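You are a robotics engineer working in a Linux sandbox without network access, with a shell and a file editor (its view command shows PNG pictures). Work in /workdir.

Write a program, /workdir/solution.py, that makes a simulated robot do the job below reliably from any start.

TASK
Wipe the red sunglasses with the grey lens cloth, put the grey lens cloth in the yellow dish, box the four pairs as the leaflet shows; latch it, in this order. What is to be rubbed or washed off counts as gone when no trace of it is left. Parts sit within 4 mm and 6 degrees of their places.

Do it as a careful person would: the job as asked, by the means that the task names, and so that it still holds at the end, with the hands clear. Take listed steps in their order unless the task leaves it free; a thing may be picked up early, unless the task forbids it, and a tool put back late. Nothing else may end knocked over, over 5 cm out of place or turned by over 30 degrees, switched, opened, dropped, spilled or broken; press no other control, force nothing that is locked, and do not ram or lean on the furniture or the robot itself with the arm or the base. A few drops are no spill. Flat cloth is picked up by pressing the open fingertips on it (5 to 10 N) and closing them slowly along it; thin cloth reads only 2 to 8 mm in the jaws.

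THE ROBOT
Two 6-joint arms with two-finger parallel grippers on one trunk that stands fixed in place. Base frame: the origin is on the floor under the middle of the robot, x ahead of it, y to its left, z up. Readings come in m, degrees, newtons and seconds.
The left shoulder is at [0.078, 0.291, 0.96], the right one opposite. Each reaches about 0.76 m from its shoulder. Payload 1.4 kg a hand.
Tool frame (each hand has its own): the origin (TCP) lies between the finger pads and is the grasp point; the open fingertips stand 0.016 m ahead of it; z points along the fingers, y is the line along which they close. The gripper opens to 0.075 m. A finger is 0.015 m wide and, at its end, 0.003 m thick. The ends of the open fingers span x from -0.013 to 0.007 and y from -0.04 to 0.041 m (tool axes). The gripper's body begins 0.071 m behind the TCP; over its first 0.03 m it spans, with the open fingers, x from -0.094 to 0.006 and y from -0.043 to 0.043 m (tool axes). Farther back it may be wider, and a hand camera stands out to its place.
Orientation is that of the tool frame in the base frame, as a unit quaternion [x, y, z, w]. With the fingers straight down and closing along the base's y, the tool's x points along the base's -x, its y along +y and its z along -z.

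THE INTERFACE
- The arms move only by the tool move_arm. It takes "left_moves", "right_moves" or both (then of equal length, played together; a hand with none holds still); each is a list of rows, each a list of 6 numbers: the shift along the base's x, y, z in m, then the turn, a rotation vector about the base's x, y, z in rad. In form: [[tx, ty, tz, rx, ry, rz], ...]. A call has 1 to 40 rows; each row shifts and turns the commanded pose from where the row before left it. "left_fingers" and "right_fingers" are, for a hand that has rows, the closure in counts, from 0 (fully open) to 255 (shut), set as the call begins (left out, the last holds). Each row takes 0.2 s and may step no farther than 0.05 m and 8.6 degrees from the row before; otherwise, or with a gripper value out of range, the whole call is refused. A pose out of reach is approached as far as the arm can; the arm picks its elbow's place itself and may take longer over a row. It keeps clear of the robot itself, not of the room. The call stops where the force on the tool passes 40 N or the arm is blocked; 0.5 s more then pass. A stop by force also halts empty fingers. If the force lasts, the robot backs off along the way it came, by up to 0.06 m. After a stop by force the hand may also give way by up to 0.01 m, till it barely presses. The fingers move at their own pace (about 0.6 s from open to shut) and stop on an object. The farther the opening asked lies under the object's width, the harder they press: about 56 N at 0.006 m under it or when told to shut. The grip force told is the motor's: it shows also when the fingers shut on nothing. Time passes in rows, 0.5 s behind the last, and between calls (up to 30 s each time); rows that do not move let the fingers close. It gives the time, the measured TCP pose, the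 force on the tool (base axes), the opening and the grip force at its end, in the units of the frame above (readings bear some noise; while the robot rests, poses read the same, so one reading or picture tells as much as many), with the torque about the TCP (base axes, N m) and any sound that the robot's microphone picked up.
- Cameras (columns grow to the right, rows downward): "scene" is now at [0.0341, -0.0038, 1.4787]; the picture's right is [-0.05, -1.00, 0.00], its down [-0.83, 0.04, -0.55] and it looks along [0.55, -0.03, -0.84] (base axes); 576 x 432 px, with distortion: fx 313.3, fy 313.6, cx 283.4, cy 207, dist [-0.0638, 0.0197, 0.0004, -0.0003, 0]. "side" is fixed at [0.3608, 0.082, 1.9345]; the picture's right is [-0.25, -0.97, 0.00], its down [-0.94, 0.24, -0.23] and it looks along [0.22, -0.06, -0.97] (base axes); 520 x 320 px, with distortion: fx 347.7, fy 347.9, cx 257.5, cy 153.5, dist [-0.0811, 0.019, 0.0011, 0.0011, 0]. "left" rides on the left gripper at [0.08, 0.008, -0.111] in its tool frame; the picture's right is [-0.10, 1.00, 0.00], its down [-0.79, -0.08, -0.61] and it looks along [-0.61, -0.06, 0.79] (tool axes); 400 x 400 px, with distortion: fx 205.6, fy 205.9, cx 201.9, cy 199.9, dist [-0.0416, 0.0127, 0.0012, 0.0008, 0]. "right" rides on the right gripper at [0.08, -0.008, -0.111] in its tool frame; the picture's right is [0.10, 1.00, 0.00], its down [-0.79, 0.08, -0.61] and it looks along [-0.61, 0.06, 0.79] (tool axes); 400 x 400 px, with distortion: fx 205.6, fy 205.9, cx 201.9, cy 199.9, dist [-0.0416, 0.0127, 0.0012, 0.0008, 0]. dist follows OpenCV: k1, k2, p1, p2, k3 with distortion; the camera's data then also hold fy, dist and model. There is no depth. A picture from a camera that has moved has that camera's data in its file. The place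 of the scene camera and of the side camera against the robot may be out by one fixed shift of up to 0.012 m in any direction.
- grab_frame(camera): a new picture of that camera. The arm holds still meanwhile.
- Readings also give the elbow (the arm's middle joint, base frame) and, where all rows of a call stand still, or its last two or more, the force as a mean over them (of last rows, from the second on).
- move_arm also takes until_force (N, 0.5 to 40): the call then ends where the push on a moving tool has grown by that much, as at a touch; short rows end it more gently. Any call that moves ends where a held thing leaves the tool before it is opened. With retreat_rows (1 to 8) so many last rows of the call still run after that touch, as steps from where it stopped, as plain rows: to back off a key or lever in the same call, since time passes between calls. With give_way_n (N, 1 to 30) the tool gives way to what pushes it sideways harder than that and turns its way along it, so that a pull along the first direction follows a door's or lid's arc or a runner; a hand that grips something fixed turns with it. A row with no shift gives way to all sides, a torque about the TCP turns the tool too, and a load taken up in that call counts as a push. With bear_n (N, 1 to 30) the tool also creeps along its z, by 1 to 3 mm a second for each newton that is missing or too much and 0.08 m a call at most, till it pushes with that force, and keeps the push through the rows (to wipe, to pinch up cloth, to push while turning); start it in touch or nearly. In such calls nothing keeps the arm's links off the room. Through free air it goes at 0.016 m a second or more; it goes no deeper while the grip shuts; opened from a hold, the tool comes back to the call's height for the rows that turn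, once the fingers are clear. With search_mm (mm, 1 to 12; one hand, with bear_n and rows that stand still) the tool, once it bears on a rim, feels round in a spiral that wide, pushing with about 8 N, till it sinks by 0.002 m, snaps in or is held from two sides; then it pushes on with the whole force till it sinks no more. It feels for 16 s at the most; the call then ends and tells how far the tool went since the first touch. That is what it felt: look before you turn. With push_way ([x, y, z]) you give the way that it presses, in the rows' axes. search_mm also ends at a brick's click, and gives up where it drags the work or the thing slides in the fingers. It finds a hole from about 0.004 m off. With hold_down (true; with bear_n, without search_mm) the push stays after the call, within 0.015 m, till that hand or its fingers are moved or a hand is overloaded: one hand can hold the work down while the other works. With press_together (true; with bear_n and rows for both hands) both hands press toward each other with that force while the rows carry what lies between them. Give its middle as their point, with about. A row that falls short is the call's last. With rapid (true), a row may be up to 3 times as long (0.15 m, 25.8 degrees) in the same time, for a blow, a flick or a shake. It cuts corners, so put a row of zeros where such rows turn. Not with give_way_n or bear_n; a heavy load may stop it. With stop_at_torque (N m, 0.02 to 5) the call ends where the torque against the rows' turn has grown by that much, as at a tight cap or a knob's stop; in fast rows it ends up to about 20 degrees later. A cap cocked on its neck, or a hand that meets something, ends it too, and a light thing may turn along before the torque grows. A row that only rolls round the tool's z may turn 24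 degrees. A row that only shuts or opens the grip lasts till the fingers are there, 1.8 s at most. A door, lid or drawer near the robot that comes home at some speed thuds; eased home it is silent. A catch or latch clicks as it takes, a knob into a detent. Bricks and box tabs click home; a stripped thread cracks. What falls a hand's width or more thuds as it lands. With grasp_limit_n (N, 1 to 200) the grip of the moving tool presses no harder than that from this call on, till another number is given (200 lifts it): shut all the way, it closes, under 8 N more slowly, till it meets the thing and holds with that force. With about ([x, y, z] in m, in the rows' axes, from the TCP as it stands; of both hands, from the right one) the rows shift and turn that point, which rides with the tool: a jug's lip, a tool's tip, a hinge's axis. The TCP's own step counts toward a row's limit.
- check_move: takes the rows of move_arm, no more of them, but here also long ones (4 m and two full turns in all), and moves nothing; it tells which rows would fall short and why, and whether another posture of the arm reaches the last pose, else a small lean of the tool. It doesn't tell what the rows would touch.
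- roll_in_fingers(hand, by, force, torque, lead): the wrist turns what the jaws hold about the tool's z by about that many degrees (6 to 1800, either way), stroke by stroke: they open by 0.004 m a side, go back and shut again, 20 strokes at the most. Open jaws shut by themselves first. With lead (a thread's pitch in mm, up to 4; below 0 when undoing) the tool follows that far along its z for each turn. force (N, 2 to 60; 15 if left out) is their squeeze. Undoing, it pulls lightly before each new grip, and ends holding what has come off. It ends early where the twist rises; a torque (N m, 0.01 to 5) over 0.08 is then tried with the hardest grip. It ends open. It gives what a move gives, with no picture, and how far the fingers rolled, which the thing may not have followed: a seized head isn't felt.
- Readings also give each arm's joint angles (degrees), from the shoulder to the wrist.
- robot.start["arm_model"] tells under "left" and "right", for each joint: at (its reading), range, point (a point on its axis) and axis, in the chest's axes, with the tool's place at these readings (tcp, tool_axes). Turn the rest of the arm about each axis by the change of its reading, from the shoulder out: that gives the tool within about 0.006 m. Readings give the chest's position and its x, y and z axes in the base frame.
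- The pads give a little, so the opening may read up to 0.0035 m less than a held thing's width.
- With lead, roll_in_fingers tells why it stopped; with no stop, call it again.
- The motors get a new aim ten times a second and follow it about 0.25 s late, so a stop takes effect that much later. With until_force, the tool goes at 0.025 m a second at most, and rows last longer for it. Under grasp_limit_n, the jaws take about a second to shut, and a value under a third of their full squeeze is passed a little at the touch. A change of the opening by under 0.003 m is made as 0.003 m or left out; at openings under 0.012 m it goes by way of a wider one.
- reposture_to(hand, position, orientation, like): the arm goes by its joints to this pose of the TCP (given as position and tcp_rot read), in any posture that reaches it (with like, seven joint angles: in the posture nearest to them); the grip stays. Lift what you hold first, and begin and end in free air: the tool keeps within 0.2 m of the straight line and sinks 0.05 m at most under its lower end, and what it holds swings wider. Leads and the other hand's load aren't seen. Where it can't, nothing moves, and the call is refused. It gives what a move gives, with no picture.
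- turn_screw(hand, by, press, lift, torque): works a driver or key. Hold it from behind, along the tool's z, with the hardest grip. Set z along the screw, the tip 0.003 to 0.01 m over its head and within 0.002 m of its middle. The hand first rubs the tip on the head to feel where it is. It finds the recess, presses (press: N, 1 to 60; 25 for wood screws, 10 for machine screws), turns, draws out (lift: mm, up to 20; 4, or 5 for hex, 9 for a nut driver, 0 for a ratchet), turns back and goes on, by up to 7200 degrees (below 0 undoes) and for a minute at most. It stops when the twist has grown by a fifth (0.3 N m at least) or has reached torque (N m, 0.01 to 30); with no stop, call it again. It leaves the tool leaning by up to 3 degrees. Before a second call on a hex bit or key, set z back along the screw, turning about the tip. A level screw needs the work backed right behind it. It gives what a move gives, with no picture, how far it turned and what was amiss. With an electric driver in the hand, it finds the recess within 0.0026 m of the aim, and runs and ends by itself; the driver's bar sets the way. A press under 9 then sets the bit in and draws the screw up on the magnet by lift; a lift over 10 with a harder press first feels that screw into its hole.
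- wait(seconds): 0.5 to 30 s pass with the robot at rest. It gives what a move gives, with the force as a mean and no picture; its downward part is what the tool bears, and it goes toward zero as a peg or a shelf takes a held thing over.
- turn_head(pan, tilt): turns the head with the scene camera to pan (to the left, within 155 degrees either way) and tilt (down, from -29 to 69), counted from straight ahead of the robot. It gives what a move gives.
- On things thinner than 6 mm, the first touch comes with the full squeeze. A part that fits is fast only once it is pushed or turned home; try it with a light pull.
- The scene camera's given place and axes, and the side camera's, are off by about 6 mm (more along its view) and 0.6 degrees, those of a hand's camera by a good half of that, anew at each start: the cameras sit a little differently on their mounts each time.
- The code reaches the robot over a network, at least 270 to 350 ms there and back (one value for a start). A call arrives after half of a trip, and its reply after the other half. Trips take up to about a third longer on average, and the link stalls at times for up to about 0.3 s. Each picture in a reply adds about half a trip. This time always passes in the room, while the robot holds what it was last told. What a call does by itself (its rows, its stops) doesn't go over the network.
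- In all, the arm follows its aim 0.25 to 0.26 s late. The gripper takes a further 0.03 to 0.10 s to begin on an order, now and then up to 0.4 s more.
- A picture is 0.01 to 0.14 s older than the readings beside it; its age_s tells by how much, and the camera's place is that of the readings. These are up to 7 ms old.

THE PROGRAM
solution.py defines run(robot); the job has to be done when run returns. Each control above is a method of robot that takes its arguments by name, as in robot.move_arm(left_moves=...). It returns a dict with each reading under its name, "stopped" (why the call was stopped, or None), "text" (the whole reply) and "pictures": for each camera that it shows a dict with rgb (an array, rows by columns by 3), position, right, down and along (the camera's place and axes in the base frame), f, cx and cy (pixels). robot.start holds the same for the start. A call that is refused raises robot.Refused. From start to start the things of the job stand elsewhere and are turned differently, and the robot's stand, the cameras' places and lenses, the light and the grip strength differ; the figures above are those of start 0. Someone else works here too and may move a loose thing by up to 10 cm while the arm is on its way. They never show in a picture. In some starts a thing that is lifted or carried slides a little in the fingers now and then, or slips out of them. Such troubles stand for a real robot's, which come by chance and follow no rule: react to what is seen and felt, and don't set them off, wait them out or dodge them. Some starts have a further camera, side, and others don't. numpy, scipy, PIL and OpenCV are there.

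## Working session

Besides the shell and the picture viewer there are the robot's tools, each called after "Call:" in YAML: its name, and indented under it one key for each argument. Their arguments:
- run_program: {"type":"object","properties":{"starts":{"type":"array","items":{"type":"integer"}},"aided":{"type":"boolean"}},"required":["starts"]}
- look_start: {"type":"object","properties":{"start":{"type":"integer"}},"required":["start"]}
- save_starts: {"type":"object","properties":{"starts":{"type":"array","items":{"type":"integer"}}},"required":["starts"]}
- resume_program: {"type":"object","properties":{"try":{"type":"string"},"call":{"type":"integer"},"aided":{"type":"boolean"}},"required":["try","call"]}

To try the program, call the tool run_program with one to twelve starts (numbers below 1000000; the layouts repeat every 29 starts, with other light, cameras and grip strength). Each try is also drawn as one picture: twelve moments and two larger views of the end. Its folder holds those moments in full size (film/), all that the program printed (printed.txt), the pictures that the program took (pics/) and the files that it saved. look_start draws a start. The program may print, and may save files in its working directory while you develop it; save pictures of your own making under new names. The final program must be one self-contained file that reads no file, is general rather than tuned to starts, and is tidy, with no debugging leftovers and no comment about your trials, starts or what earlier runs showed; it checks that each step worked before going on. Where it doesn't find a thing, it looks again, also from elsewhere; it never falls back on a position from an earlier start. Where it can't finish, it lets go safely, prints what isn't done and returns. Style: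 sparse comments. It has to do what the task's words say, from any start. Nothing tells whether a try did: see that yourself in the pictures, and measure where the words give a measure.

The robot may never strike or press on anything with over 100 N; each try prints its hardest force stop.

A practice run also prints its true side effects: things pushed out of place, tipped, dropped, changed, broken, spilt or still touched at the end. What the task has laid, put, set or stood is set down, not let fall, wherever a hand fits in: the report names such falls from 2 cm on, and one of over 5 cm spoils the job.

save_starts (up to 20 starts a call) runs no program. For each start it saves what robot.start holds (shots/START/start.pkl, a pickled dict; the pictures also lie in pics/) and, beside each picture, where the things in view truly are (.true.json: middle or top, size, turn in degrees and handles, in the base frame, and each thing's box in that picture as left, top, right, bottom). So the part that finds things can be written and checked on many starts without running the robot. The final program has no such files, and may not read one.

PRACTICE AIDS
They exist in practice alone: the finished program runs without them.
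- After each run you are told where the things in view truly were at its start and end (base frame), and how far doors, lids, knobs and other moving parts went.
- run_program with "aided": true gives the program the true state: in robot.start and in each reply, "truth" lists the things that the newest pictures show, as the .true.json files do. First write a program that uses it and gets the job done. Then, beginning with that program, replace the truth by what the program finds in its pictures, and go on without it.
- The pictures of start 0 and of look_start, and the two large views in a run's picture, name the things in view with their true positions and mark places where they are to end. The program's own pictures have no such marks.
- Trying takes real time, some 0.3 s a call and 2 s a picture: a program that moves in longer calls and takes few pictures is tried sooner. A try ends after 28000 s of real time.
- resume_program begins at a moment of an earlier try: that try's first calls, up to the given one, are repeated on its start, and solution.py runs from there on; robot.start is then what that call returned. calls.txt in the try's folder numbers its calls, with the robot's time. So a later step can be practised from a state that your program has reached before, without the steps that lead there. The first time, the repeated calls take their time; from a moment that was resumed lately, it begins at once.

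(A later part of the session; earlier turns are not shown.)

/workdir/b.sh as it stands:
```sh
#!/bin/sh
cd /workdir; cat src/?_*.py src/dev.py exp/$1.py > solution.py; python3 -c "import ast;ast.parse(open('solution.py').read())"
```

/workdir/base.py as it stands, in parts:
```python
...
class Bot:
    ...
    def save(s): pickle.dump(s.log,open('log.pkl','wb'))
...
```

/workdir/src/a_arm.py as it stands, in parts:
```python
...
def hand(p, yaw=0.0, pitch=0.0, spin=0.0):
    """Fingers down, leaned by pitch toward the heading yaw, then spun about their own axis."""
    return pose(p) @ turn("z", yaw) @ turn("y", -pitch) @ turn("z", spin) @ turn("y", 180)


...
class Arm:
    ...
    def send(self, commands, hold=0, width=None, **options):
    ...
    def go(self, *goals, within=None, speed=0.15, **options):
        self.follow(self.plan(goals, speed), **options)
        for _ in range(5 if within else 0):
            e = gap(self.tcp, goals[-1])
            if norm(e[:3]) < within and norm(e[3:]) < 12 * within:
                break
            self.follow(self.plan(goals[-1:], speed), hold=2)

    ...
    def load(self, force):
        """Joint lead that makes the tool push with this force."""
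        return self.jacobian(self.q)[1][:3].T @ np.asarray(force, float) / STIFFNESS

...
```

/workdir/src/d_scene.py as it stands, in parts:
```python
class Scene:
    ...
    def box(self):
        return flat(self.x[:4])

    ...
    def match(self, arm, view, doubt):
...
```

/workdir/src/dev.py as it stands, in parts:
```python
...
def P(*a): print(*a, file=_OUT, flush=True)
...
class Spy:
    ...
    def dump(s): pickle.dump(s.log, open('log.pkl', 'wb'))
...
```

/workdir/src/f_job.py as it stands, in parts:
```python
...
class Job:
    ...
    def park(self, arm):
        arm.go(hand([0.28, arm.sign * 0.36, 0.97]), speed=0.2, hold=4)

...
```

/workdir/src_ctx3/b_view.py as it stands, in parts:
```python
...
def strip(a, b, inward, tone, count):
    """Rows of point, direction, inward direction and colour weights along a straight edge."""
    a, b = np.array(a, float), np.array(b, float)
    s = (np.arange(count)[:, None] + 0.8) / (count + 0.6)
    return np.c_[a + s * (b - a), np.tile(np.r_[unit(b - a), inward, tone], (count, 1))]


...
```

Call:
run_program:
  starts: [0,3,4,5,10,11,12,6]
  aided: true

```text
start 0: the program ran to its end; ended at 892 s after 369 calls; force stops 0; side effects: none; picture: runs/040_start0/film.png
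truly, at the start (base frame, m): red sunglasses middle [0.426, 0.195, 0.776], turned -90.0 degrees; dish top [0.686, 0.219, 0.754], turned -90.0 degrees; green sunglasses middle [0.426, -0.195, 0.776], turned -90.0 degrees; orange sunglasses middle [0.423, 0.365, 0.775], turned -90.0 degrees; white sunglasses middle [0.426, -0.37, 0.776], turned -90.0 degrees; sunglasses box middle [0.487, 0.0, 0.769], turned -90.0 degrees; padded display board middle [0.487, 0.0, 0.751], turned -90.0 degrees; green sunglasses right temple middle [0.515, -0.12, 0.776], turned to 0.0 degrees (shut 88.0, open 0.0); red sunglasses left temple middle [0.515, 0.12, 0.775], turned to 0.0 degrees (shut 84.0, open 0.0); red sunglasses right temple middle [0.515, 0.27, 0.775], turned to 0.0 degrees (shut 88.0, open 0.0); orange sunglasses left temple middle [0.51, 0.301, 0.776], turned to 0.0 degrees (shut 84.0, open 0.0); brass clasp middle [0.63, 0.0, 0.991], turned to 90.0 degrees (shut 0.0, open 90.0); sunglasses box lid middle [0.623, 0.0, 0.877], turned to 100.0 degrees (shut 0.0, open 100.0); green sunglasses left temple middle [0.515, -0.27, 0.776], turned to 0.0 degrees (shut 84.0, open 0.0); white sunglasses right temple middle [0.515, -0.295, 0.775], turned to 0.0 degrees (shut 88.0, open 0.0); orange sunglasses right temple middle [0.51, 0.429, 0.776], turned to 0.0 degrees (shut 88.0, open 0.0)
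truly, at the end (base frame, m): red sunglasses middle [0.412, -0.001, 0.782], turned -90.0 degrees; dish top [0.686, 0.219, 0.754], turned -90.0 degrees; green sunglasses middle [0.545, 0.001, 0.782], turned -89.0 degrees; orange sunglasses middle [0.501, 0.0, 0.781], turned -91.0 degrees; white sunglasses middle [0.457, -0.001, 0.782], turned -90.0 degrees; brass clasp middle [0.387, 0.0, 0.778], turned to 0.0 degrees (shut 0.0, open 90.0); red sunglasses right temple middle [0.42, -0.006, 0.781], turned to 88.5 degrees (shut 88.0, open 0.0); red sunglasses left temple middle [0.427, 0.004, 0.781], turned to 83.5 degrees (shut 84.0, open 0.0); white sunglasses right temple middle [0.465, -0.007, 0.781], turned to 88.5 degrees (shut 88.0, open 0.0); sunglasses box lid middle [0.486, 0.0, 0.807], turned to -0.0 degrees (shut 0.0, open 100.0); white sunglasses left temple middle [0.472, 0.004, 0.781], turned to 83.5 degrees (shut 84.0, open 0.0); orange sunglasses right temple middle [0.506, -0.016, 0.782], turned to 88.5 degrees (shut 88.0, open 0.0)
truly, parts that move: green sunglasses right temple turns from 88 (shut) to 0 (open) degrees: 0 at the start, 0 to 88.5 on the way, 88.5 at the end; red sunglasses left temple turns from 84 (shut) to 0 (open) degrees: 0 at the start, 0 to 83.5 on the way, 83.5 at the end; red sunglasses right temple turns from 88 (shut) to 0 (open) degrees: 0 at the start, 0 to 88.5 on the way, 88.5 at the end; orange sunglasses left temple turns from 84 (shut) to 0 (open) degrees: 0 at the start, 0 to 83.5 on the way, 83.3 at the end; brass clasp turns from 0 (shut) to 90 (open) degrees: 90 at the start, -0 to 90 on the way, 0 at the end; sunglasses box lid turns from 0 (shut) to 100 (open) degrees: 100 at the start, -0 to 100 on the way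, -0 at the end; green sunglasses left temple turns from 84 (shut) to 0 (open) degrees: 0 at the start, 0 to 83.5 on the way, 83.5 at the end; white sunglasses right temple turns from 88 (shut) to 0 (open) degrees: 0 at the start, 0 to 88.5 on the way, 88.5 at the end
Setback: the bridge of the green pair wasn't caught
Setback: the bridge of the green pair wasn't caught
Setback: the bridge of the green pair wasn't caught
Setback: the orange pair has been moved
Setback: the box doesn't show as it should
Setback: the box doesn't show as it should

start 3: the program ran to its end; ended at 452 s after 192 calls; force stops 0; side effects: none; picture: runs/040_start3/film.png
truly, at the start (base frame, m): red sunglasses middle [0.426, 0.145, 0.776], turned -90.0 degrees; dish top [0.686, 0.169, 0.754], turned -90.0 degrees; green sunglasses middle [0.426, -0.245, 0.776], turned -90.0 degrees; orange sunglasses middle [0.423, 0.315, 0.775], turned -90.0 degrees; white sunglasses middle [0.426, -0.42, 0.776], turned -90.0 degrees; green sunglasses right temple middle [0.515, -0.17, 0.776], turned to 0.0 degrees (shut 88.0, open 0.0); sunglasses box middle [0.487, -0.05, 0.769], turned -90.0 degrees; red sunglasses right temple middle [0.515, 0.22, 0.775], turned to 0.0 degrees (shut 88.0, open 0.0); orange sunglasses left temple middle [0.51, 0.251, 0.776], turned to 0.0 degrees (shut 84.0, open 0.0); padded display board middle [0.487, -0.05, 0.751], turned -90.0 degrees; brass clasp middle [0.63, -0.05, 0.991], turned to 90.0 degrees (shut 0.0, open 90.0); red sunglasses left temple middle [0.515, 0.07, 0.775], turned to 0.0 degrees (shut 84.0, open 0.0); sunglasses box lid middle [0.623, -0.05, 0.877], turned to 100.0 degrees (shut 0.0, open 100.0); green sunglasses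 left temple middle [0.515, -0.32, 0.776], turned to 0.0 degrees (shut 84.0, open 0.0); orange sunglasses right temple middle [0.51, 0.379, 0.776], turned to 0.0 degrees (shut 88.0, open 0.0); white sunglasses right temple middle [0.515, -0.345, 0.775], turned to 0.0 degrees (shut 88.0, open 0.0)
truly, at the end (base frame, m): red sunglasses middle [0.426, 0.145, 0.776], turned -90.0 degrees; dish top [0.686, 0.169, 0.754], turned -90.0 degrees; green sunglasses middle [0.549, -0.049, 0.782], turned -90.0 degrees; orange sunglasses middle [0.507, -0.05, 0.775], turned -88.0 degrees; white sunglasses middle [0.426, -0.42, 0.776], turned -90.0 degrees; white sunglasses right temple middle [0.515, -0.345, 0.775], turned to 0.0 degrees (shut 88.0, open 0.0); red sunglasses right temple middle [0.515, 0.22, 0.775], turned to 0.0 degrees (shut 88.0, open 0.0); white sunglasses left temple middle [0.515, -0.495, 0.775], turned to 0.0 degrees (shut 84.0, open 0.0); red sunglasses left temple middle [0.515, 0.07, 0.775], turned to 0.0 degrees (shut 84.0, open 0.0); orange sunglasses right temple middle [0.51, -0.067, 0.779], turned to 88.5 degrees (shut 88.0, open 0.0); sunglasses box middle [0.487, -0.051, 0.769], turned -90.0 degrees; padded display board middle [0.487, -0.05, 0.751], turned -90.0 degrees; orange sunglasses left temple middle [0.513, -0.034, 0.785], turned to 83.5 degrees (shut 84.0, open 0.0)
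truly, parts that move: green sunglasses right temple turns from 88 (shut) to 0 (open) degrees: 0 at the start, 0 to 88.5 on the way, 88.5 at the end; red sunglasses right temple turns from 88 (shut) to 0 (open) degrees: 0 at the start, 0 to 0 on the way, 0 at the end; orange sunglasses left temple turns from 84 (shut) to 0 (open) degrees: 0 at the start, 0 to 83.5 on the way, 83.5 at the end; brass clasp turns from 0 (shut) to 90 (open) degrees: 90 at the start, 90 to 90 on the way, 90 at the end; red sunglasses left temple turns from 84 (shut) to 0 (open) degrees: 0 at the start, 0 to 0 on the way, 0 at the end; sunglasses box lid turns from 0 (shut) to 100 (open) degrees: 100 at the start, 100 to 100 on the way, 100 at the end; green sunglasses left temple turns from 84 (shut) to 0 (open) degrees: 0 at the start, 0 to 83.5 on the way, 83.5 at the end; orange sunglasses right temple turns from 88 (shut) to 0 (open) degrees: 0 at the start, 0 to 88.5 on the way, 88.5 at the end
Setback: the bridge of the orange pair wasn't caught
Setback: the bridge of the orange pair wasn't caught
Setback: the bridge of the orange pair wasn't caught
Setback: the bridge of the orange pair wasn't caught

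start 4: the program ran to its end; ended at 751 s after 303 calls; force stops 0; side effects: none; picture: runs/040_start4/film.png
truly, at the start (base frame, m): red sunglasses middle [0.426, 0.195, 0.776], turned -90.0 degrees; dish top [0.686, 0.219, 0.754], turned -90.0 degrees; green sunglasses middle [0.426, -0.195, 0.776], turned -90.0 degrees; orange sunglasses middle [0.423, 0.365, 0.775], turned -90.0 degrees; white sunglasses middle [0.426, -0.37, 0.776], turned -90.0 degrees; red sunglasses right temple middle [0.515, 0.27, 0.775], turned to 0.0 degrees (shut 88.0, open 0.0); orange sunglasses left temple middle [0.51, 0.301, 0.776], turned to 0.0 degrees (shut 84.0, open 0.0); red sunglasses left temple middle [0.515, 0.12, 0.775], turned to 0.0 degrees (shut 84.0, open 0.0); white sunglasses left temple middle [0.515, -0.445, 0.775], turned to 0.0 degrees (shut 84.0, open 0.0); white sunglasses right temple middle [0.515, -0.295, 0.775], turned to 0.0 degrees (shut 88.0, open 0.0); sunglasses box middle [0.487, 0.0, 0.769], turned -90.0 degrees; green sunglasses left temple middle [0.515, -0.27, 0.776], turned to 0.0 degrees (shut 84.0, open 0.0); padded display board middle [0.487, 0.0, 0.751], turned -90.0 degrees; orange sunglasses right temple middle [0.51, 0.429, 0.776], turned to 0.0 degrees (shut 88.0, open 0.0); brass clasp middle [0.63, 0.0, 0.991], turned to 90.0 degrees (shut 0.0, open 90.0); sunglasses box lid middle [0.623, 0.0, 0.877], turned to 100.0 degrees (shut 0.0, open 100.0)
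truly, at the end (base frame, m): dish top [0.686, 0.219, 0.754], turned -90.0 degrees; green sunglasses middle [0.55, -0.001, 0.782], turned -90.0 degrees; white sunglasses middle [0.458, -0.001, 0.782], turned -90.0 degrees; brass clasp middle [0.388, 0.0, 0.778], turned to -0.0 degrees (shut 0.0, open 90.0); sunglasses box lid middle [0.487, 0.0, 0.807], turned to -0.0 degrees (shut 0.0, open 100.0)
truly, parts that move: red sunglasses right temple turns from 88 (shut) to 0 (open) degrees: 0 at the start, 0 to 88.5 on the way, 88.5 at the end; orange sunglasses left temple turns from 84 (shut) to 0 (open) degrees: 0 at the start, 0 to 83.5 on the way, 83.3 at the end; red sunglasses left temple turns from 84 (shut) to 0 (open) degrees: 0 at the start, 0 to 83.5 on the way, 83.5 at the end; white sunglasses left temple turns from 84 (shut) to 0 (open) degrees: 0 at the start, 0 to 83.5 on the way, 83.5 at the end; white sunglasses right temple turns from 88 (shut) to 0 (open) degrees: 0 at the start, 0 to 88.5 on the way, 88.5 at the end; green sunglasses left temple turns from 84 (shut) to 0 (open) degrees: 0 at the start, 0 to 83.5 on the way, 83.5 at the end; orange sunglasses right temple turns from 88 (shut) to 0 (open) degrees: 0 at the start, 0 to 88.5 on the way, 88.5 at the end; brass clasp turns from 0 (shut) to 90 (open) degrees: 90 at the start, -0 to 90 on the way, -0 at the end
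Setback: the clasp isn't shut
Setback: the clasp isn't shut
Setback: the clasp isn't shut
Setback: the clasp isn't shut

start 5: the program ran to its end; ended at 373 s after 145 calls; force stops 0; side effects: none; picture: runs/040_start5/film.png
truly, at the start (base frame, m): red sunglasses middle [0.426, 0.195, 0.776], turned -90.0 degrees; dish top [0.686, 0.219, 0.754], turned -90.0 degrees; green sunglasses middle [0.426, -0.195, 0.776], turned -90.0 degrees; orange sunglasses middle [0.423, 0.365, 0.775], turned -90.0 degrees; white sunglasses middle [0.426, -0.37, 0.776], turned -90.0 degrees; red sunglasses right temple middle [0.515, 0.27, 0.775], turned to 0.0 degrees (shut 88.0, open 0.0); red sunglasses left temple middle [0.515, 0.12, 0.775], turned to 0.0 degrees (shut 84.0, open 0.0); orange sunglasses left temple middle [0.51, 0.301, 0.776], turned to 0.0 degrees (shut 84.0, open 0.0); sunglasses box middle [0.487, 0.0, 0.769], turned -90.0 degrees; padded display board middle [0.487, 0.0, 0.751], turned -90.0 degrees; white sunglasses left temple middle [0.515, -0.445, 0.775], turned to 0.0 degrees (shut 84.0, open 0.0); orange sunglasses right temple middle [0.51, 0.429, 0.776], turned to 0.0 degrees (shut 88.0, open 0.0); brass clasp middle [0.63, 0.0, 0.991], turned to 90.0 degrees (shut 0.0, open 90.0); sunglasses box lid middle [0.623, 0.0, 0.877], turned to 100.0 degrees (shut 0.0, open 100.0); white sunglasses right temple middle [0.515, -0.295, 0.775], turned to 0.0 degrees (shut 88.0, open 0.0); green sunglasses left temple middle [0.515, -0.27, 0.776], turned to 0.0 degrees (shut 84.0, open 0.0)
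truly, at the end (base frame, m): red sunglasses middle [0.426, 0.195, 0.776], turned -90.0 degrees; dish top [0.686, 0.219, 0.754], turned -90.0 degrees; green sunglasses middle [0.547, 0.002, 0.782], turned -90.0 degrees; orange sunglasses middle [0.507, -0.001, 0.775], turned -88.0 degrees; white sunglasses middle [0.426, -0.37, 0.776], turned -90.0 degrees; red sunglasses right temple middle [0.515, 0.27, 0.775], turned to 0.0 degrees (shut 88.0, open 0.0); white sunglasses right temple middle [0.515, -0.295, 0.775], turned to 0.0 degrees (shut 88.0, open 0.0); white sunglasses left temple middle [0.515, -0.445, 0.775], turned to 0.0 degrees (shut 84.0, open 0.0); red sunglasses left temple middle [0.515, 0.12, 0.775], turned to 0.0 degrees (shut 84.0, open 0.0)
truly, parts that move: red sunglasses right temple turns from 88 (shut) to 0 (open) degrees: 0 at the start, 0 to 0 on the way, 0 at the end; red sunglasses left temple turns from 84 (shut) to 0 (open) degrees: 0 at the start, 0 to 0 on the way, 0 at the end; orange sunglasses left temple turns from 84 (shut) to 0 (open) degrees: 0 at the start, 0 to 83.5 on the way, 83.5 at the end; white sunglasses left temple turns from 84 (shut) to 0 (open) degrees: 0 at the start, 0 to 0 on the way, 0 at the end; orange sunglasses right temple turns from 88 (shut) to 0 (open) degrees: 0 at the start, 0 to 88.5 on the way, 88.5 at the end; brass clasp turns from 0 (shut) to 90 (open) degrees: 90 at the start, 90 to 90 on the way, 90 at the end; sunglasses box lid turns from 0 (shut) to 100 (open) degrees: 100 at the start, 100 to 100 on the way, 100 at the end; white sunglasses right temple turns from 88 (shut) to 0 (open) degrees: 0 at the start, 0 to 0 on the way, 0 at the end
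Setback: the bridge of the orange pair wasn't caught
Setback: the bridge of the orange pair wasn't caught
Setback: the orange pair doesn't show in its slot
Setback: the orange pair doesn't show in its slot

start 10: the program ran to its end; ended at 408 s after 169 calls; force stops 0; side effects: none; picture: runs/040_start10/film.png
truly, at the start (base frame, m): red sunglasses middle [0.376, 0.095, 0.776], turned -90.0 degrees; dish top [0.636, 0.119, 0.754], turned -90.0 degrees; green sunglasses middle [0.376, -0.295, 0.776], turned -90.0 degrees; orange sunglasses middle [0.373, 0.265, 0.775], turned -90.0 degrees; white sunglasses middle [0.376, -0.47, 0.776], turned -90.0 degrees; sunglasses box middle [0.437, -0.1, 0.769], turned -90.0 degrees; green sunglasses right temple middle [0.465, -0.22, 0.776], turned to 0.0 degrees (shut 88.0, open 0.0); padded display board middle [0.437, -0.1, 0.751], turned -90.0 degrees; brass clasp middle [0.58, -0.1, 0.991], turned to 90.0 degrees (shut 0.0, open 90.0); sunglasses box lid middle [0.573, -0.1, 0.877], turned to 100.0 degrees (shut 0.0, open 100.0); red sunglasses right temple middle [0.465, 0.17, 0.775], turned to 0.0 degrees (shut 88.0, open 0.0); red sunglasses left temple middle [0.465, 0.02, 0.775], turned to 0.0 degrees (shut 84.0, open 0.0); orange sunglasses left temple middle [0.46, 0.201, 0.776], turned to 0.0 degrees (shut 84.0, open 0.0); green sunglasses left temple middle [0.465, -0.37, 0.776], turned to 0.0 degrees (shut 84.0, open 0.0); white sunglasses right temple middle [0.465, -0.395, 0.775], turned to 0.0 degrees (shut 88.0, open 0.0); orange sunglasses right temple middle [0.46, 0.329, 0.776], turned to 0.0 degrees (shut 88.0, open 0.0)
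truly, at the end (base frame, m): red sunglasses middle [0.376, 0.095, 0.776], turned -90.0 degrees; dish top [0.636, 0.119, 0.754], turned -90.0 degrees; green sunglasses middle [0.498, -0.101, 0.782], turned -90.0 degrees; orange sunglasses middle [0.462, -0.108, 0.781], turned -91.0 degrees; white sunglasses middle [0.376, -0.47, 0.776], turned -90.0 degrees; white sunglasses right temple middle [0.465, -0.395, 0.775], turned to 0.0 degrees (shut 88.0, open 0.0); red sunglasses right temple middle [0.465, 0.17, 0.775], turned to 0.0 degrees (shut 88.0, open 0.0); white sunglasses left temple middle [0.465, -0.545, 0.775], turned to 0.0 degrees (shut 84.0, open 0.0); orange sunglasses right temple middle [0.467, -0.125, 0.782], turned to 88.5 degrees (shut 88.0, open 0.0); sunglasses box middle [0.437, -0.1, 0.769], turned -90.0 degrees; padded display board middle [0.437, -0.1, 0.751], turned -90.0 degrees; orange sunglasses left temple middle [0.475, -0.092, 0.782], turned to 83.5 degrees (shut 84.0, open 0.0); green sunglasses right temple middle [0.506, -0.106, 0.782], turned to 88.5 degrees (shut 88.0, open 0.0); brass clasp middle [0.58, -0.1, 0.991], turned to 90.0 degrees (shut 0.0, open 90.0); green sunglasses left temple middle [0.513, -0.096, 0.782], turned to 83.5 degrees (shut 84.0, open 0.0); sunglasses box lid middle [0.573, -0.1, 0.877], turned to 100.0 degrees (shut 0.0, open 100.0)
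truly, parts that move: green sunglasses right temple turns from 88 (shut) to 0 (open) degrees: 0 at the start, 0 to 88.5 on the way, 88.5 at the end; brass clasp turns from 0 (shut) to 90 (open) degrees: 90 at the start, 90 to 90 on the way, 90 at the end; sunglasses box lid turns from 0 (shut) to 100 (open) degrees: 100 at the start, 100 to 100 on the way, 100 at the end; red sunglasses right temple turns from 88 (shut) to 0 (open) degrees: 0 at the start, 0 to 0 on the way, 0 at the end; red sunglasses left temple turns from 84 (shut) to 0 (open) degrees: 0 at the start, 0 to 0 on the way, 0 at the end; orange sunglasses left temple turns from 84 (shut) to 0 (open) degrees: 0 at the start, 0 to 83.5 on the way, 83.5 at the end; green sunglasses left temple turns from 84 (shut) to 0 (open) degrees: 0 at the start, 0 to 83.5 on the way, 83.5 at the end; white sunglasses right temple turns from 88 (shut) to 0 (open) degrees: 0 at the start, 0 to 0 on the way, 0 at the end
Setback: the bridge of the orange pair wasn't caught
Setback: the bridge of the orange pair wasn't caught
Setback: the bridge of the orange pair wasn't caught
Setback: the bridge of the orange pair wasn't caught

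start 11: the program ran to its end; ended at 906 s after 392 calls; force stops 0; side effects: none; picture: runs/040_start11/film.png
truly, at the start (base frame, m): red sunglasses middle [0.376, 0.195, 0.776], turned -90.0 degrees; dish top [0.636, 0.219, 0.754], turned -90.0 degrees; green sunglasses middle [0.376, -0.195, 0.776], turned -90.0 degrees; orange sunglasses middle [0.373, 0.365, 0.775], turned -90.0 degrees; white sunglasses middle [0.376, -0.37, 0.776], turned -90.0 degrees; sunglasses box middle [0.437, 0.0, 0.769], turned -90.0 degrees; red sunglasses right temple middle [0.465, 0.27, 0.775], turned to 0.0 degrees (shut 88.0, open 0.0); orange sunglasses left temple middle [0.46, 0.301, 0.776], turned to 0.0 degrees (shut 84.0, open 0.0); padded display board middle [0.437, 0.0, 0.751], turned -90.0 degrees; green sunglasses right temple middle [0.465, -0.12, 0.776], turned to 0.0 degrees (shut 88.0, open 0.0); red sunglasses left temple middle [0.465, 0.12, 0.775], turned to 0.0 degrees (shut 84.0, open 0.0); brass clasp middle [0.58, 0.0, 0.991], turned to 90.0 degrees (shut 0.0, open 90.0); sunglasses box lid middle [0.573, 0.0, 0.877], turned to 100.0 degrees (shut 0.0, open 100.0); orange sunglasses right temple middle [0.46, 0.429, 0.776], turned to 0.0 degrees (shut 88.0, open 0.0); green sunglasses left temple middle [0.465, -0.27, 0.776], turned to 0.0 degrees (shut 84.0, open 0.0); white sunglasses right temple middle [0.465, -0.295, 0.775], turned to 0.0 degrees (shut 88.0, open 0.0)
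truly, at the end (base frame, m): red sunglasses middle [0.364, 0.0, 0.782], turned -89.0 degrees; dish top [0.636, 0.219, 0.754], turned -90.0 degrees; green sunglasses middle [0.498, 0.002, 0.782], turned -90.0 degrees; white sunglasses middle [0.408, 0.001, 0.782], turned -90.0 degrees; brass clasp middle [0.339, 0.0, 0.778], turned to -0.0 degrees (shut 0.0, open 90.0); sunglasses box lid middle [0.438, 0.0, 0.807], turned to -0.0 degrees (shut 0.0, open 100.0); spray cap middle [0.675, -0.259, 0.848], turned -110.0 degrees; spray pump middle [0.675, -0.259, 0.799], turned -110.0 degrees; yellow dish middle [0.636, 0.219, 0.759], turned -90.0 degrees; sunglasses box middle [0.438, 0.0, 0.769], turned -90.0 degrees; padded display board middle [0.437, 0.0, 0.751], turned -90.0 degrees
truly, parts that move: red sunglasses right temple turns from 88 (shut) to 0 (open) degrees: 0 at the start, 0 to 88.5 on the way, 88.5 at the end; orange sunglasses left temple turns from 84 (shut) to 0 (open) degrees: 0 at the start, 0 to 83.5 on the way, 83.3 at the end; green sunglasses right temple turns from 88 (shut) to 0 (open) degrees: 0 at the start, 0 to 88.5 on the way, 88.5 at the end; red sunglasses left temple turns from 84 (shut) to 0 (open) degrees: 0 at the start, 0 to 83.5 on the way, 80.7 at the end; brass clasp turns from 0 (shut) to 90 (open) degrees: 90 at the start, -0 to 90 on the way, -0 at the end; sunglasses box lid turns from 0 (shut) to 100 (open) degrees: 100 at the start, -0 to 100 on the way, -0 at the end; orange sunglasses right temple turns from 88 (shut) to 0 (open) degrees: 0 at the start, 0 to 88.5 on the way, 88.5 at the end; green sunglasses left temple turns from 84 (shut) to 0 (open) degrees: 0 at the start, 0 to 83.5 on the way, 83.5 at the end
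Setback: the bridge of the orange pair wasn't caught
Setback: the bridge of the orange pair wasn't caught
Setback: the clasp isn't shut
Setback: the clasp isn't shut
Setback: the clasp isn't shut
Setback: the clasp isn't shut

start 12: the program ran to its end; ended at 741 s after 290 calls; force stops 0; side effects: none; picture: runs/040_start12/film.png
truly, at the start (base frame, m): red sunglasses middle [0.376, 0.245, 0.776], turned -90.0 degrees; dish top [0.636, 0.269, 0.754], turned -90.0 degrees; green sunglasses middle [0.376, -0.145, 0.776], turned -90.0 degrees; orange sunglasses middle [0.373, 0.415, 0.775], turned -90.0 degrees; white sunglasses middle [0.376, -0.32, 0.776], turned -90.0 degrees; green sunglasses right temple middle [0.465, -0.07, 0.776], turned to 0.0 degrees (shut 88.0, open 0.0); sunglasses box middle [0.437, 0.05, 0.769], turned -90.0 degrees; padded display board middle [0.437, 0.05, 0.751], turned -90.0 degrees; red sunglasses left temple middle [0.465, 0.17, 0.775], turned to 0.0 degrees (shut 84.0, open 0.0); red sunglasses right temple middle [0.465, 0.32, 0.775], turned to 0.0 degrees (shut 88.0, open 0.0); orange sunglasses left temple middle [0.46, 0.351, 0.776], turned to 0.0 degrees (shut 84.0, open 0.0); brass clasp middle [0.58, 0.05, 0.991], turned to 90.0 degrees (shut 0.0, open 90.0); sunglasses box lid middle [0.573, 0.05, 0.877], turned to 100.0 degrees (shut 0.0, open 100.0); green sunglasses left temple middle [0.465, -0.22, 0.776], turned to 0.0 degrees (shut 84.0, open 0.0); white sunglasses right temple middle [0.465, -0.245, 0.775], turned to 0.0 degrees (shut 88.0, open 0.0); orange sunglasses right temple middle [0.46, 0.479, 0.776], turned to 0.0 degrees (shut 88.0, open 0.0)
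truly, at the end (base frame, m): dish top [0.636, 0.269, 0.754], turned -90.0 degrees; green sunglasses middle [0.499, 0.05, 0.782], turned -90.0 degrees; orange sunglasses middle [0.453, 0.05, 0.781], turned -90.0 degrees; white sunglasses middle [0.409, 0.05, 0.782], turned -90.0 degrees; brass clasp middle [0.339, 0.05, 0.778], turned to 0.0 degrees (shut 0.0, open 90.0); sunglasses box lid middle [0.438, 0.05, 0.807], turned to -0.0 degrees (shut 0.0, open 100.0); white sunglasses left temple middle [0.424, 0.055, 0.781], turned to 83.5 degrees (shut 84.0, open 0.0); sunglasses box middle [0.438, 0.05, 0.769], turned -90.0 degrees; padded display board middle [0.437, 0.05, 0.751], turned -90.0 degrees; yellow dish middle [0.636, 0.269, 0.759], turned -90.0 degrees; spray cap middle [0.675, -0.209, 0.848], turned -110.0 degrees; spray pump middle [0.675, -0.209, 0.799], turned -110.0 degrees
truly, parts that move: green sunglasses right temple turns from 88 (shut) to 0 (open) degrees: 0 at the start, 0 to 88.5 on the way, 88.5 at the end; red sunglasses left temple turns from 84 (shut) to 0 (open) degrees: 0 at the start, 0 to 83.5 on the way, 83.5 at the end; red sunglasses right temple turns from 88 (shut) to 0 (open) degrees: 0 at the start, 0 to 88.5 on the way, 88.5 at the end; orange sunglasses left temple turns from 84 (shut) to 0 (open) degrees: 0 at the start, 0 to 83.5 on the way, 83.3 at the end; brass clasp turns from 0 (shut) to 90 (open) degrees: 90 at the start, -0 to 90 on the way, 0 at the end; sunglasses box lid turns from 0 (shut) to 100 (open) degrees: 100 at the start, -0 to 100 on the way, -0 at the end; green sunglasses left temple turns from 84 (shut) to 0 (open) degrees: 0 at the start, 0 to 83.5 on the way, 83.5 at the end; white sunglasses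 right temple turns from 88 (shut) to 0 (open) degrees: 0 at the start, 0 to 88.5 on the way, 88.5 at the end
Setback: the clasp isn't shut
Setback: the clasp isn't shut
Setback: the clasp isn't shut
Setback: the clasp isn't shut

start 6: the program ran to its end; ended at 524 s after 229 calls; force stops 0; side effects: none; picture: runs/040_start6/film.png
truly, at the start (base frame, m): red sunglasses middle [0.426, 0.195, 0.776], turned -90.0 degrees; dish top [0.686, 0.219, 0.754], turned -90.0 degrees; green sunglasses middle [0.426, -0.195, 0.776], turned -90.0 degrees; orange sunglasses middle [0.423, 0.365, 0.775], turned -90.0 degrees; white sunglasses middle [0.426, -0.37, 0.776], turned -90.0 degrees; sunglasses box middle [0.487, 0.0, 0.769], turned -90.0 degrees; padded display board middle [0.487, 0.0, 0.751], turned -90.0 degrees; green sunglasses right temple middle [0.515, -0.12, 0.776], turned to 0.0 degrees (shut 88.0, open 0.0); red sunglasses left temple middle [0.515, 0.12, 0.775], turned to 0.0 degrees (shut 84.0, open 0.0); red sunglasses right temple middle [0.515, 0.27, 0.775], turned to 0.0 degrees (shut 88.0, open 0.0); orange sunglasses left temple middle [0.51, 0.301, 0.776], turned to 0.0 degrees (shut 84.0, open 0.0); brass clasp middle [0.63, 0.0, 0.991], turned to 90.0 degrees (shut 0.0, open 90.0); sunglasses box lid middle [0.623, 0.0, 0.877], turned to 100.0 degrees (shut 0.0, open 100.0); green sunglasses left temple middle [0.515, -0.27, 0.776], turned to 0.0 degrees (shut 84.0, open 0.0); white sunglasses right temple middle [0.515, -0.295, 0.775], turned to 0.0 degrees (shut 88.0, open 0.0); orange sunglasses right temple middle [0.51, 0.429, 0.776], turned to 0.0 degrees (shut 88.0, open 0.0)
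truly, at the end (base frame, m): red sunglasses middle [0.426, 0.195, 0.776], turned -90.0 degrees; dish top [0.686, 0.219, 0.754], turned -90.0 degrees; green sunglasses middle [0.548, -0.001, 0.782], turned -90.0 degrees; orange sunglasses middle [0.508, -0.002, 0.775], turned -87.0 degrees; white sunglasses middle [0.426, -0.37, 0.776], turned -90.0 degrees; white sunglasses right temple middle [0.515, -0.295, 0.775], turned to 0.0 degrees (shut 88.0, open 0.0); white sunglasses left temple middle [0.515, -0.445, 0.775], turned to 0.0 degrees (shut 84.0, open 0.0); red sunglasses right temple middle [0.515, 0.27, 0.775], turned to 0.0 degrees (shut 88.0, open 0.0); red sunglasses left temple middle [0.515, 0.12, 0.775], turned to 0.0 degrees (shut 84.0, open 0.0)
truly, parts that move: green sunglasses right temple turns from 88 (shut) to 0 (open) degrees: 0 at the start, 0 to 88.5 on the way, 88.5 at the end; red sunglasses left temple turns from 84 (shut) to 0 (open) degrees: 0 at the start, 0 to 0 on the way, 0 at the end; red sunglasses right temple turns from 88 (shut) to 0 (open) degrees: 0 at the start, 0 to 0 on the way, 0 at the end; orange sunglasses left temple turns from 84 (shut) to 0 (open) degrees: 0 at the start, 0 to 83.5 on the way, 83.5 at the end; brass clasp turns from 0 (shut) to 90 (open) degrees: 90 at the start, 90 to 90 on the way, 90 at the end; sunglasses box lid turns from 0 (shut) to 100 (open) degrees: 100 at the start, 100 to 100 on the way, 100 at the end; green sunglasses left temple turns from 84 (shut) to 0 (open) degrees: 0 at the start, 0 to 83.5 on the way, 83.5 at the end; white sunglasses right temple turns from 88 (shut) to 0 (open) degrees: 0 at the start, 0 to 0 on the way, 0 at the end
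Setback: the bridge of the orange pair wasn't caught
Setback: the bridge of the orange pair wasn't caught
Setback: the bridge of the orange pair wasn't caught
Setback: the bridge of the orange pair wasn't caught
```

```bash
cd /workdir; cat > tools/seat.py <<'E'
import sys,re,glob
for d in sys.argv[1:]:
    print('##',d); o=''; on=False
    for l in open(f'/workdir/runs/{d}/out.txt'):
        l=re.sub(r'\s+',' ',l).replace('[ ','[').replace(' ]',']').strip()
        if 'state folded' in l: on=True; o=''
        if 'state step' in l: on=False
        if not on: continue
        if l.startswith('tilt'): o+=l+' '
        if l.startswith(('above','down','grasp err')): o+=l[0]+re.search(r'\[.*?\]',l)[0]+' '
        if l.startswith('width'): o+='w%.1f '%(1000*float(l.split()[1]))
        if ' stowed ' in l: m=re.match(r'(\d+) stowed (\S+) .*?(\w+) rel box.*?\|(.*)',l); st='%s %s %s %s'%(m[1],m[3],m[2],m[4].split('folds')[0])
        if l.startswith('off'): print(o,'=>',st,l.replace(' mm','').replace(' deg','')); o='   '
E
python3 tools/seat.py 040_start{0,3,4,5,10,12}
```

```text
## 040_start0
tilt 15 a[-0.7 1.2 1.1] d[1. -1.3 4.2] a[0.2 -1.2 1.7] d[1.1 2.4 2.7] a[0.5 1.6 -0.4] d[1.6 -0.2 2.6]  => 71 green 80/0.61  TRUE(0) [63. 3. 29.] yaw 0.0 tilt 0  off [1.8 3. 1.7] [-0. -3.2 -0.3]
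   g[6.4 4. 2.6] w14.0  => 90 green 74/0.58  TRUE(0) [64. 3. 29.] yaw 0.0 tilt 0  off [2.9 3.1 0.6] [0.1 -1.6 -0.2]
   g[2.1 4.2 6.4] w15.0  => 106 green 76/0.60  TRUE(0) [64. 3. 29.] yaw 0.0 tilt 0  off [2.3 2.8 0.8] [0.1 -1. -0.1]
   g[6.4 4.5 11.9] w14.0  => 125 green 75/0.60  TRUE(0) [64. 3. 29.] yaw 0.0 tilt 0  off [2.8 3.2 0.8] [0.2 -1.9 -0.1]
   g[-0. 2.3 3.] w2.4 a[3.3 0.7 4.2] d[1.7 1.8 2.6] a[1.4 1.1 2.1] d[0.9 1.3 2.9]  => 153 green 70/0.61  TRUE(0) [59. 0. 29.] yaw 1.0 tilt 0  off [-2.3 -0.2 0.4] [0.1 -0.1 0.7]
tilt 0 a[-0.4 0.4 -0.9] d[1.4 -0.2 1.]  => 204 orange 115/0.81  TRUE(0) [15. 0. 28.] yaw -1.0 tilt 0  off [0.7 -0.5 0.5] [-0. 0.1 -1.6]
tilt 0 a[1.7 -0.8 -1.5] d[-0.8 0.9 0.7]  => 246 white 114/0.77  TRUE(0) [-29. -2. 29.] yaw 0.0 tilt 0  off [1.5 -1.7 0.6] [0.1 0. -0.2]
tilt 0 a[-1.3 2.9 0.1] d[-2.7 -0.5 0.6] a[4. -4.7 4.5] d[1.8 -0.8 -0.]  => 294 red 105/0.65  TRUE(0) [-73. -1. 29.] yaw 1.0 tilt 0  off [2.5 -0.9 0.6] [-0. 0.6 0.1]
   g[0.8 -1.8 0.1] w2.8 a[0.1 0.7 0.6] d[0. -1.9 0.4]  => 312 red 111/0.70  TRUE(0) [-73. -1. 29.] yaw 0.0 tilt 0  off [2.2 -0.6 0.7] [0. 0.9 -0.8]
## 040_start3
tilt 13 a[-0.1 -0.4 -0.6] d[-0.1 0.8 0.5]  => 55 green 87/0.63  TRUE(0) [61. 2. 29.] yaw 0.0 tilt 0  off [0.1 2.1 0.3] [0.1 -0. 0.3]
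tilt 3 a[1.8 0. 2.3] d[-2.7 -1. -1.1] a[-0.3 -1.6 2.8] d[0.1 1. -1.5]  => 104 orange 107/0.79  TRUE(0) [20. 1. 28.] yaw -4.0 tilt 0  off [5.9 1.2 0.9] [0.1 -1.2 -3.5]
   g[-4.1 2.2 -3.] w2.9 a[-0.6 -0.5 -0.1] d[-1.2 -0.4 0.5]  => 126 orange 98/0.76  TRUE(0) [8. 1. 27.] yaw 0.0 tilt 31  off [-7.5 1.3 1.7] [0.3 -30.6 -0.]
   g[-2. 0.6 2.4] w0.0  => 143 orange 143/0.84  TRUE(0) [11. 1. 26.] yaw 1.0 tilt 38  off [-6.4 1.3 2.9] [0.2 -38.2 0.9]
   g[0.6 0.1 5.9] w0.0  => 159 orange 137/0.80  TRUE(0) [11. 1. 26.] yaw 1.0 tilt 39  off [-6.5 2. 3.] [0.2 -38.6 0.8]
   g[-2.4 -1.2 1.2] w0.0  => 178 orange 54/0.47  TRUE(0) [20. 1. 22.] yaw 2.0 tilt 57  off [-6.4 5.3 0.5] [-0. -20. 1.5]
## 040_start4
tilt 12 a[-0.8 0.7 -0.3] d[1.5 -0.7 1.1]  => 55 green 93/0.75  TRUE(0) [62. -1. 29.] yaw -1.0 tilt 0  off [1.5 -1.1 0.4] [0.1 0.2 -0.6]
tilt 0 a[-0.7 1.5 -1.2] d[-0.7 -0.9 -0.2]  => 99 orange 108/0.78  TRUE(0) [17. 0. 28.] yaw -2.0 tilt 0  off [2.3 -0.1 0.8] [-0. -0.5 -2.1]
tilt 0 a[-2.1 0.8 -1.4] d[0.3 -0.2 0.2]  => 140 white 120/0.73  TRUE(0) [-26. 3. 29.] yaw 2.0 tilt 0  off [3.7 3.4 1.1] [-0. 0.3 2.]
   g[1.1 2.4 0.3] w2.9 a[3.8 4.9 2.] d[3.7 2.1 0.4] a[0.4 -1.1 0.1] d[-0.7 0.8 0.3]  => 164 white 117/0.79  TRUE(0) [-29. -1. 29.] yaw 0.0 tilt 0  off [1. -0.8 0.9] [0.1 0.7 0.3]
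tilt 0 a[0.7 0.2 -0.3] d[-0.4 -1. 0.1]  => 201 red 108/0.72  TRUE(0) [-75. 0. 29.] yaw -1.0 tilt 0  off [1.1 0.2 1.2] [-0.1 -0.1 -0.6]
## 040_start5
tilt 13 a[-0.9 -0.4 0.4] d[-0.7 -0.1 2.4]  => 54 green 74/0.63  TRUE(0) [60. 2. 29.] yaw 0.0 tilt 0  off [-0.6 1.7 0.5] [0.2 -0.6 -0.1]
tilt 0 a[0.3 -0.2 0.6] d[-1.5 0.7 -0.4]  => 94 orange 97/0.69  TRUE(0) [9. 0. 28.] yaw -3.0 tilt 20  off [-4.9 -0.4 -0.9] [-1.1 -18.2 -3.1]
   g[-1.7 0.8 4.4] w0.0  => 113 orange 53/0.44  TRUE(0) [20. -2. 22.] yaw 2.0 tilt 58  off [-4.8 1.9 -4.6] [1.8 1.9 3.6]
## 040_start10
tilt 13 a[-0.1 -0.4 0.2] d[-0. -0.6 1.]  => 53 green 83/0.68  TRUE(0) [61. -1. 29.] yaw 0.0 tilt 0  off [0.2 -0.5 0.6] [0. -0.6 0.1]
tilt 0 a[-0.3 2.2 -2.9] d[1.5 -2. 2.5] a[-0.6 -0.3 3.2] d[1. 1.2 0.4]  => 103 orange 110/0.80  TRUE(0) [18. 0. 28.] yaw -2.0 tilt 0  off [4. 0.2 0.8] [-0. -0.5 -1.7]
   g[3.7 -5.9 3.8] w14.6  => 122 orange 102/0.76  TRUE(0) [20. -2. 28.] yaw -1.0 tilt 0  off [6. -2. 0.8] [-0. -0.5 -1.2]
   g[-2. -0.6 7.1] w13.8  => 141 orange 102/0.75  TRUE(0) [21. -4. 28.] yaw -1.0 tilt 0  off [6.7 -3.1 1.2] [-0. -1.1 -1.5]
   g[-1.8 -1.4 6.8] w14.0  => 159 orange 106/0.75  TRUE(0) [23. -6. 28.] yaw -1.0 tilt 0  off [8.2 -5.1 1.4] [-0.1 -1.3 -1.4]
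## 040_start12
tilt 11 a[0.7 0.2 0.3] d[0.8 0.3 2.8]  => 54 green 96/0.68  TRUE(0) [62. -1. 29.] yaw 0.0 tilt 0  off [0.1 -0.6 0.3] [0. 1.1 -0.2]
tilt 0 a[-0.5 0.5 -0.3] d[-0.4 0.4 1.2]  => 91 orange 127/0.82  TRUE(0) [18. 0. 28.] yaw 0.0 tilt 0  off [4.1 -0.2 0.9] [-0.1 0. -0.5]
   g[-0.3 -0. 0.5] w2.5 a[0.6 0.9 -0.1] d[-1.4 -1. 0.9]  => 104 orange 110/0.81  TRUE(0) [15. 0. 28.] yaw 0.0 tilt 0  off [1.4 0.3 0.7] [-0.1 0.4 0.]
tilt 0 a[-0.1 0.1 -0.5] d[0.8 -0.1 0.1]  => 140 white 126/0.79  TRUE(0) [-27. 2. 29.] yaw -1.0 tilt 0  off [2.7 1.5 0.8] [0.1 0.1 -0.5]
   g[-0.6 1.2 1.4] w2.8 a[0.6 0.5 0.3] d[-0.4 -0.4 0.9]  => 153 white 117/0.78  TRUE(0) [-29. 0. 29.] yaw 0.0 tilt 0  off [1. -0.5 0.7] [0. 0.3 0.]
tilt 0 a[-0.1 0.5 -0.5] d[0.1 -1.1 0.7]  => 189 red 112/0.72  TRUE(0) [-74. 0. 29.] yaw 0.0 tilt 0  off [1.7 -0.2 0.7] [-0.1 0.6 -0.4]
```

```bash
cd /workdir && python3 tools/seat.py 037_start12 | head -5; cat > exp/fr.py <<'E'
def run(robot):
    r=Spy(robot)
    try:
        J=Job(r); J.park(J.right); A=J.left; A.go(hand([.45,0,.9],-90,30)); rec=[]
        q0=A.q.copy(); A.send([q0],3); c=0
        for step,n,rows in ((.1,28,1),(-.1,50,1),(.3,18,1),(-.6,12,1),(1.2,7,1),(-1.2,7,4),(2.4,4,4),(-2.4,4,10)):
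            for i in range(n):
                A.send([q0+np.radians(c+step*k/rows) for k in range(1,rows+1)],2); c+=step
                rec.append((step,rows,c,*np.degrees(A.q-q0)))
        np.save('rec.npy',rec)
    except Exception: P(traceback.format_exc())
    finally: r.dump()
E
./b.sh fr
```

```text
## 037_start12
tilt 14 a[2.2 0.9 3.7] d[0.3 2.8 4.6] a[1.1 0.8 1.2] d[1.9 0.9 4.] a[-0.3 -0.1 0.3] d[0.7 0.1 2.9]  => 159 green 89/0.68  TRUE(0) [67. 5. 29.] yaw 1.0 tilt 0  off [0.1 4.9 0.4] [0.1 0.7 0.4]
   g[-0.5 0.3 0.4] w2.8 a[-0. -0.5 -0.6] d[-0. -0.4 2.2]  => 181 green 83/0.63  TRUE(0) [66. -1. 29.] yaw 0.0 tilt 0  off [-0.4 -1.2 0.3] [-0. 0.2 0.4]
tilt 0 a[-0.1 0.3 1.1] d[1.7 -1. 0.7]  => 221 orange 127/0.78  TRUE(0) [22. -1. 28.] yaw 1.0 tilt 0  off [1.4 -1. 0.4] [-0.1 0.2 0.7]
tilt 0 a[0.8 -0.5 -0.1] d[-2.2 0.8 -0.8] a[-0.4 1.1 1.] d[0.5 -0.7 -1.]  => 266 white 149/0.84  TRUE(0) [-26. -1. 29.] yaw 0.0 tilt 0  off [-0.1 -0.9 0.6] [0.1 -0.3 -0.]
```

Call:
run_program:
  starts: [0]
  aided: true

```text
start 0: the program ran to its end; ended at 214 s after 133 calls; force stops 0; side effects: none; picture: runs/041_start0/film.png
truly, at the start (base frame, m): red sunglasses middle [0.426, 0.195, 0.776], turned -90.0 degrees; dish top [0.686, 0.219, 0.754], turned -90.0 degrees; green sunglasses middle [0.426, -0.195, 0.776], turned -90.0 degrees; orange sunglasses middle [0.423, 0.365, 0.775], turned -90.0 degrees; white sunglasses middle [0.426, -0.37, 0.776], turned -90.0 degrees; sunglasses box middle [0.487, 0.0, 0.769], turned -90.0 degrees; padded display board middle [0.487, 0.0, 0.751], turned -90.0 degrees; green sunglasses right temple middle [0.515, -0.12, 0.776], turned to 0.0 degrees (shut 88.0, open 0.0); red sunglasses left temple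 middle [0.515, 0.12, 0.775], turned to 0.0 degrees (shut 84.0, open 0.0); red sunglasses right temple middle [0.515, 0.27, 0.775], turned to 0.0 degrees (shut 88.0, open 0.0); orange sunglasses left temple middle [0.51, 0.301, 0.776], turned to 0.0 degrees (shut 84.0, open 0.0); brass clasp middle [0.63, 0.0, 0.991], turned to 90.0 degrees (shut 0.0, open 90.0); sunglasses box lid middle [0.623, 0.0, 0.877], turned to 100.0 degrees (shut 0.0, open 100.0); green sunglasses left temple middle [0.515, -0.27, 0.776], turned to 0.0 degrees (shut 84.0, open 0.0); white sunglasses right temple middle [0.515, -0.295, 0.775], turned to 0.0 degrees (shut 88.0, open 0.0); orange sunglasses right temple middle [0.51, 0.429, 0.776], turned to 0.0 degrees (shut 88.0, open 0.0)
truly, at the end (base frame, m): red sunglasses middle [0.426, 0.195, 0.776], turned -90.0 degrees; dish top [0.686, 0.219, 0.754], turned -90.0 degrees; green sunglasses middle [0.426, -0.195, 0.776], turned -90.0 degrees; orange sunglasses middle [0.423, 0.365, 0.775], turned -90.0 degrees; white sunglasses middle [0.426, -0.37, 0.776], turned -90.0 degrees; sunglasses box lid middle [0.623, 0.0, 0.877], turned to 100.0 degrees (shut 0.0, open 100.0); sunglasses box middle [0.487, 0.0, 0.769], turned -90.0 degrees; brass clasp middle [0.63, 0.0, 0.991], turned to 90.0 degrees (shut 0.0, open 90.0); padded display board middle [0.487, 0.0, 0.751], turned -90.0 degrees; red sunglasses left temple middle [0.515, 0.12, 0.775], turned to 0.0 degrees (shut 84.0, open 0.0); green sunglasses right temple middle [0.515, -0.12, 0.776], turned to 0.0 degrees (shut 88.0, open 0.0); red sunglasses right temple middle [0.515, 0.27, 0.775], turned to 0.0 degrees (shut 88.0, open 0.0); white sunglasses right temple middle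 [0.515, -0.295, 0.775], turned to 0.0 degrees (shut 88.0, open 0.0); white sunglasses left temple middle [0.515, -0.445, 0.775], turned to 0.0 degrees (shut 84.0, open 0.0); orange sunglasses left temple middle [0.51, 0.301, 0.776], turned to 0.0 degrees (shut 84.0, open 0.0); green sunglasses left temple middle [0.515, -0.27, 0.776], turned to 0.0 degrees (shut 84.0, open 0.0)
truly, parts that move: green sunglasses right temple turns from 88 (shut) to 0 (open) degrees: 0 at the start, 0 to 0 on the way, 0 at the end; red sunglasses left temple turns from 84 (shut) to 0 (open) degrees: 0 at the start, 0 to 0 on the way, 0 at the end; red sunglasses right temple turns from 88 (shut) to 0 (open) degrees: 0 at the start, 0 to 0 on the way, 0 at the end; orange sunglasses left temple turns from 84 (shut) to 0 (open) degrees: 0 at the start, 0 to 0 on the way, 0 at the end; brass clasp turns from 0 (shut) to 90 (open) degrees: 90 at the start, 90 to 90 on the way, 90 at the end; sunglasses box lid turns from 0 (shut) to 100 (open) degrees: 100 at the start, 100 to 100 on the way, 100 at the end; green sunglasses left temple turns from 84 (shut) to 0 (open) degrees: 0 at the start, 0 to 0 on the way, 0 at the end; white sunglasses right temple turns from 88 (shut) to 0 (open) degrees: 0 at the start, 0 to 0 on the way, 0 at the end
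```

```bash
cd /workdir && cat > tools/plot.py <<'E'
import numpy as np,cv2
COL=[(200,0,0),(0,0,220),(0,150,0),(0,150,200),(180,0,180),(90,90,90)]
def plot(series,title='',size=(900,230),ylim=None,tick=None,line=True):
    im=np.full((size[1],size[0],3),255,np.uint8); xs=np.concatenate([s[0] for s in series]); ys=np.concatenate([s[1] for s in series])
    x0,x1=xs.min(),xs.max(); y0,y1=ylim or (ys.min(),ys.max()); tick=tick or 10**np.floor(np.log10((y1-y0)/2))
    f=lambda x,y:(int(40+(x-x0)/(x1-x0)*(size[0]-50)),int(size[1]-10-(y-y0)/(y1-y0)*(size[1]-20)))
    for t in np.arange(np.ceil(y0/tick),y1/tick+1e-9)*tick:
        cv2.line(im,f(x0,t),f(x1,t),(220,220,220)); cv2.putText(im,'%g'%round(t,4),(0,f(x0,t)[1]+4),0,.4,(0,0,0))
    for (x,y),c in zip(series,COL):
        p=[f(a,b) for a,b in zip(x,y)]
        if line: cv2.polylines(im,[np.array(p)],False,c)
        for q in p: cv2.circle(im,q,2,c,-1)
    cv2.putText(im,title,(50,14),0,.5,(0,0,0)); return im
E
cd tools; python3 -c "
from plot import *
r=np.load('../runs/041_start0/rec.npy'); n=np.arange(len(r))
cv2.imwrite('/tmp/a.png',np.concatenate([plot([(n,r[:,2]-r[:,3+j])],'lag J%d'%(j+1),(1100,190),tick=.5) for j in range(6)]))"
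```

```text
(no output)
```

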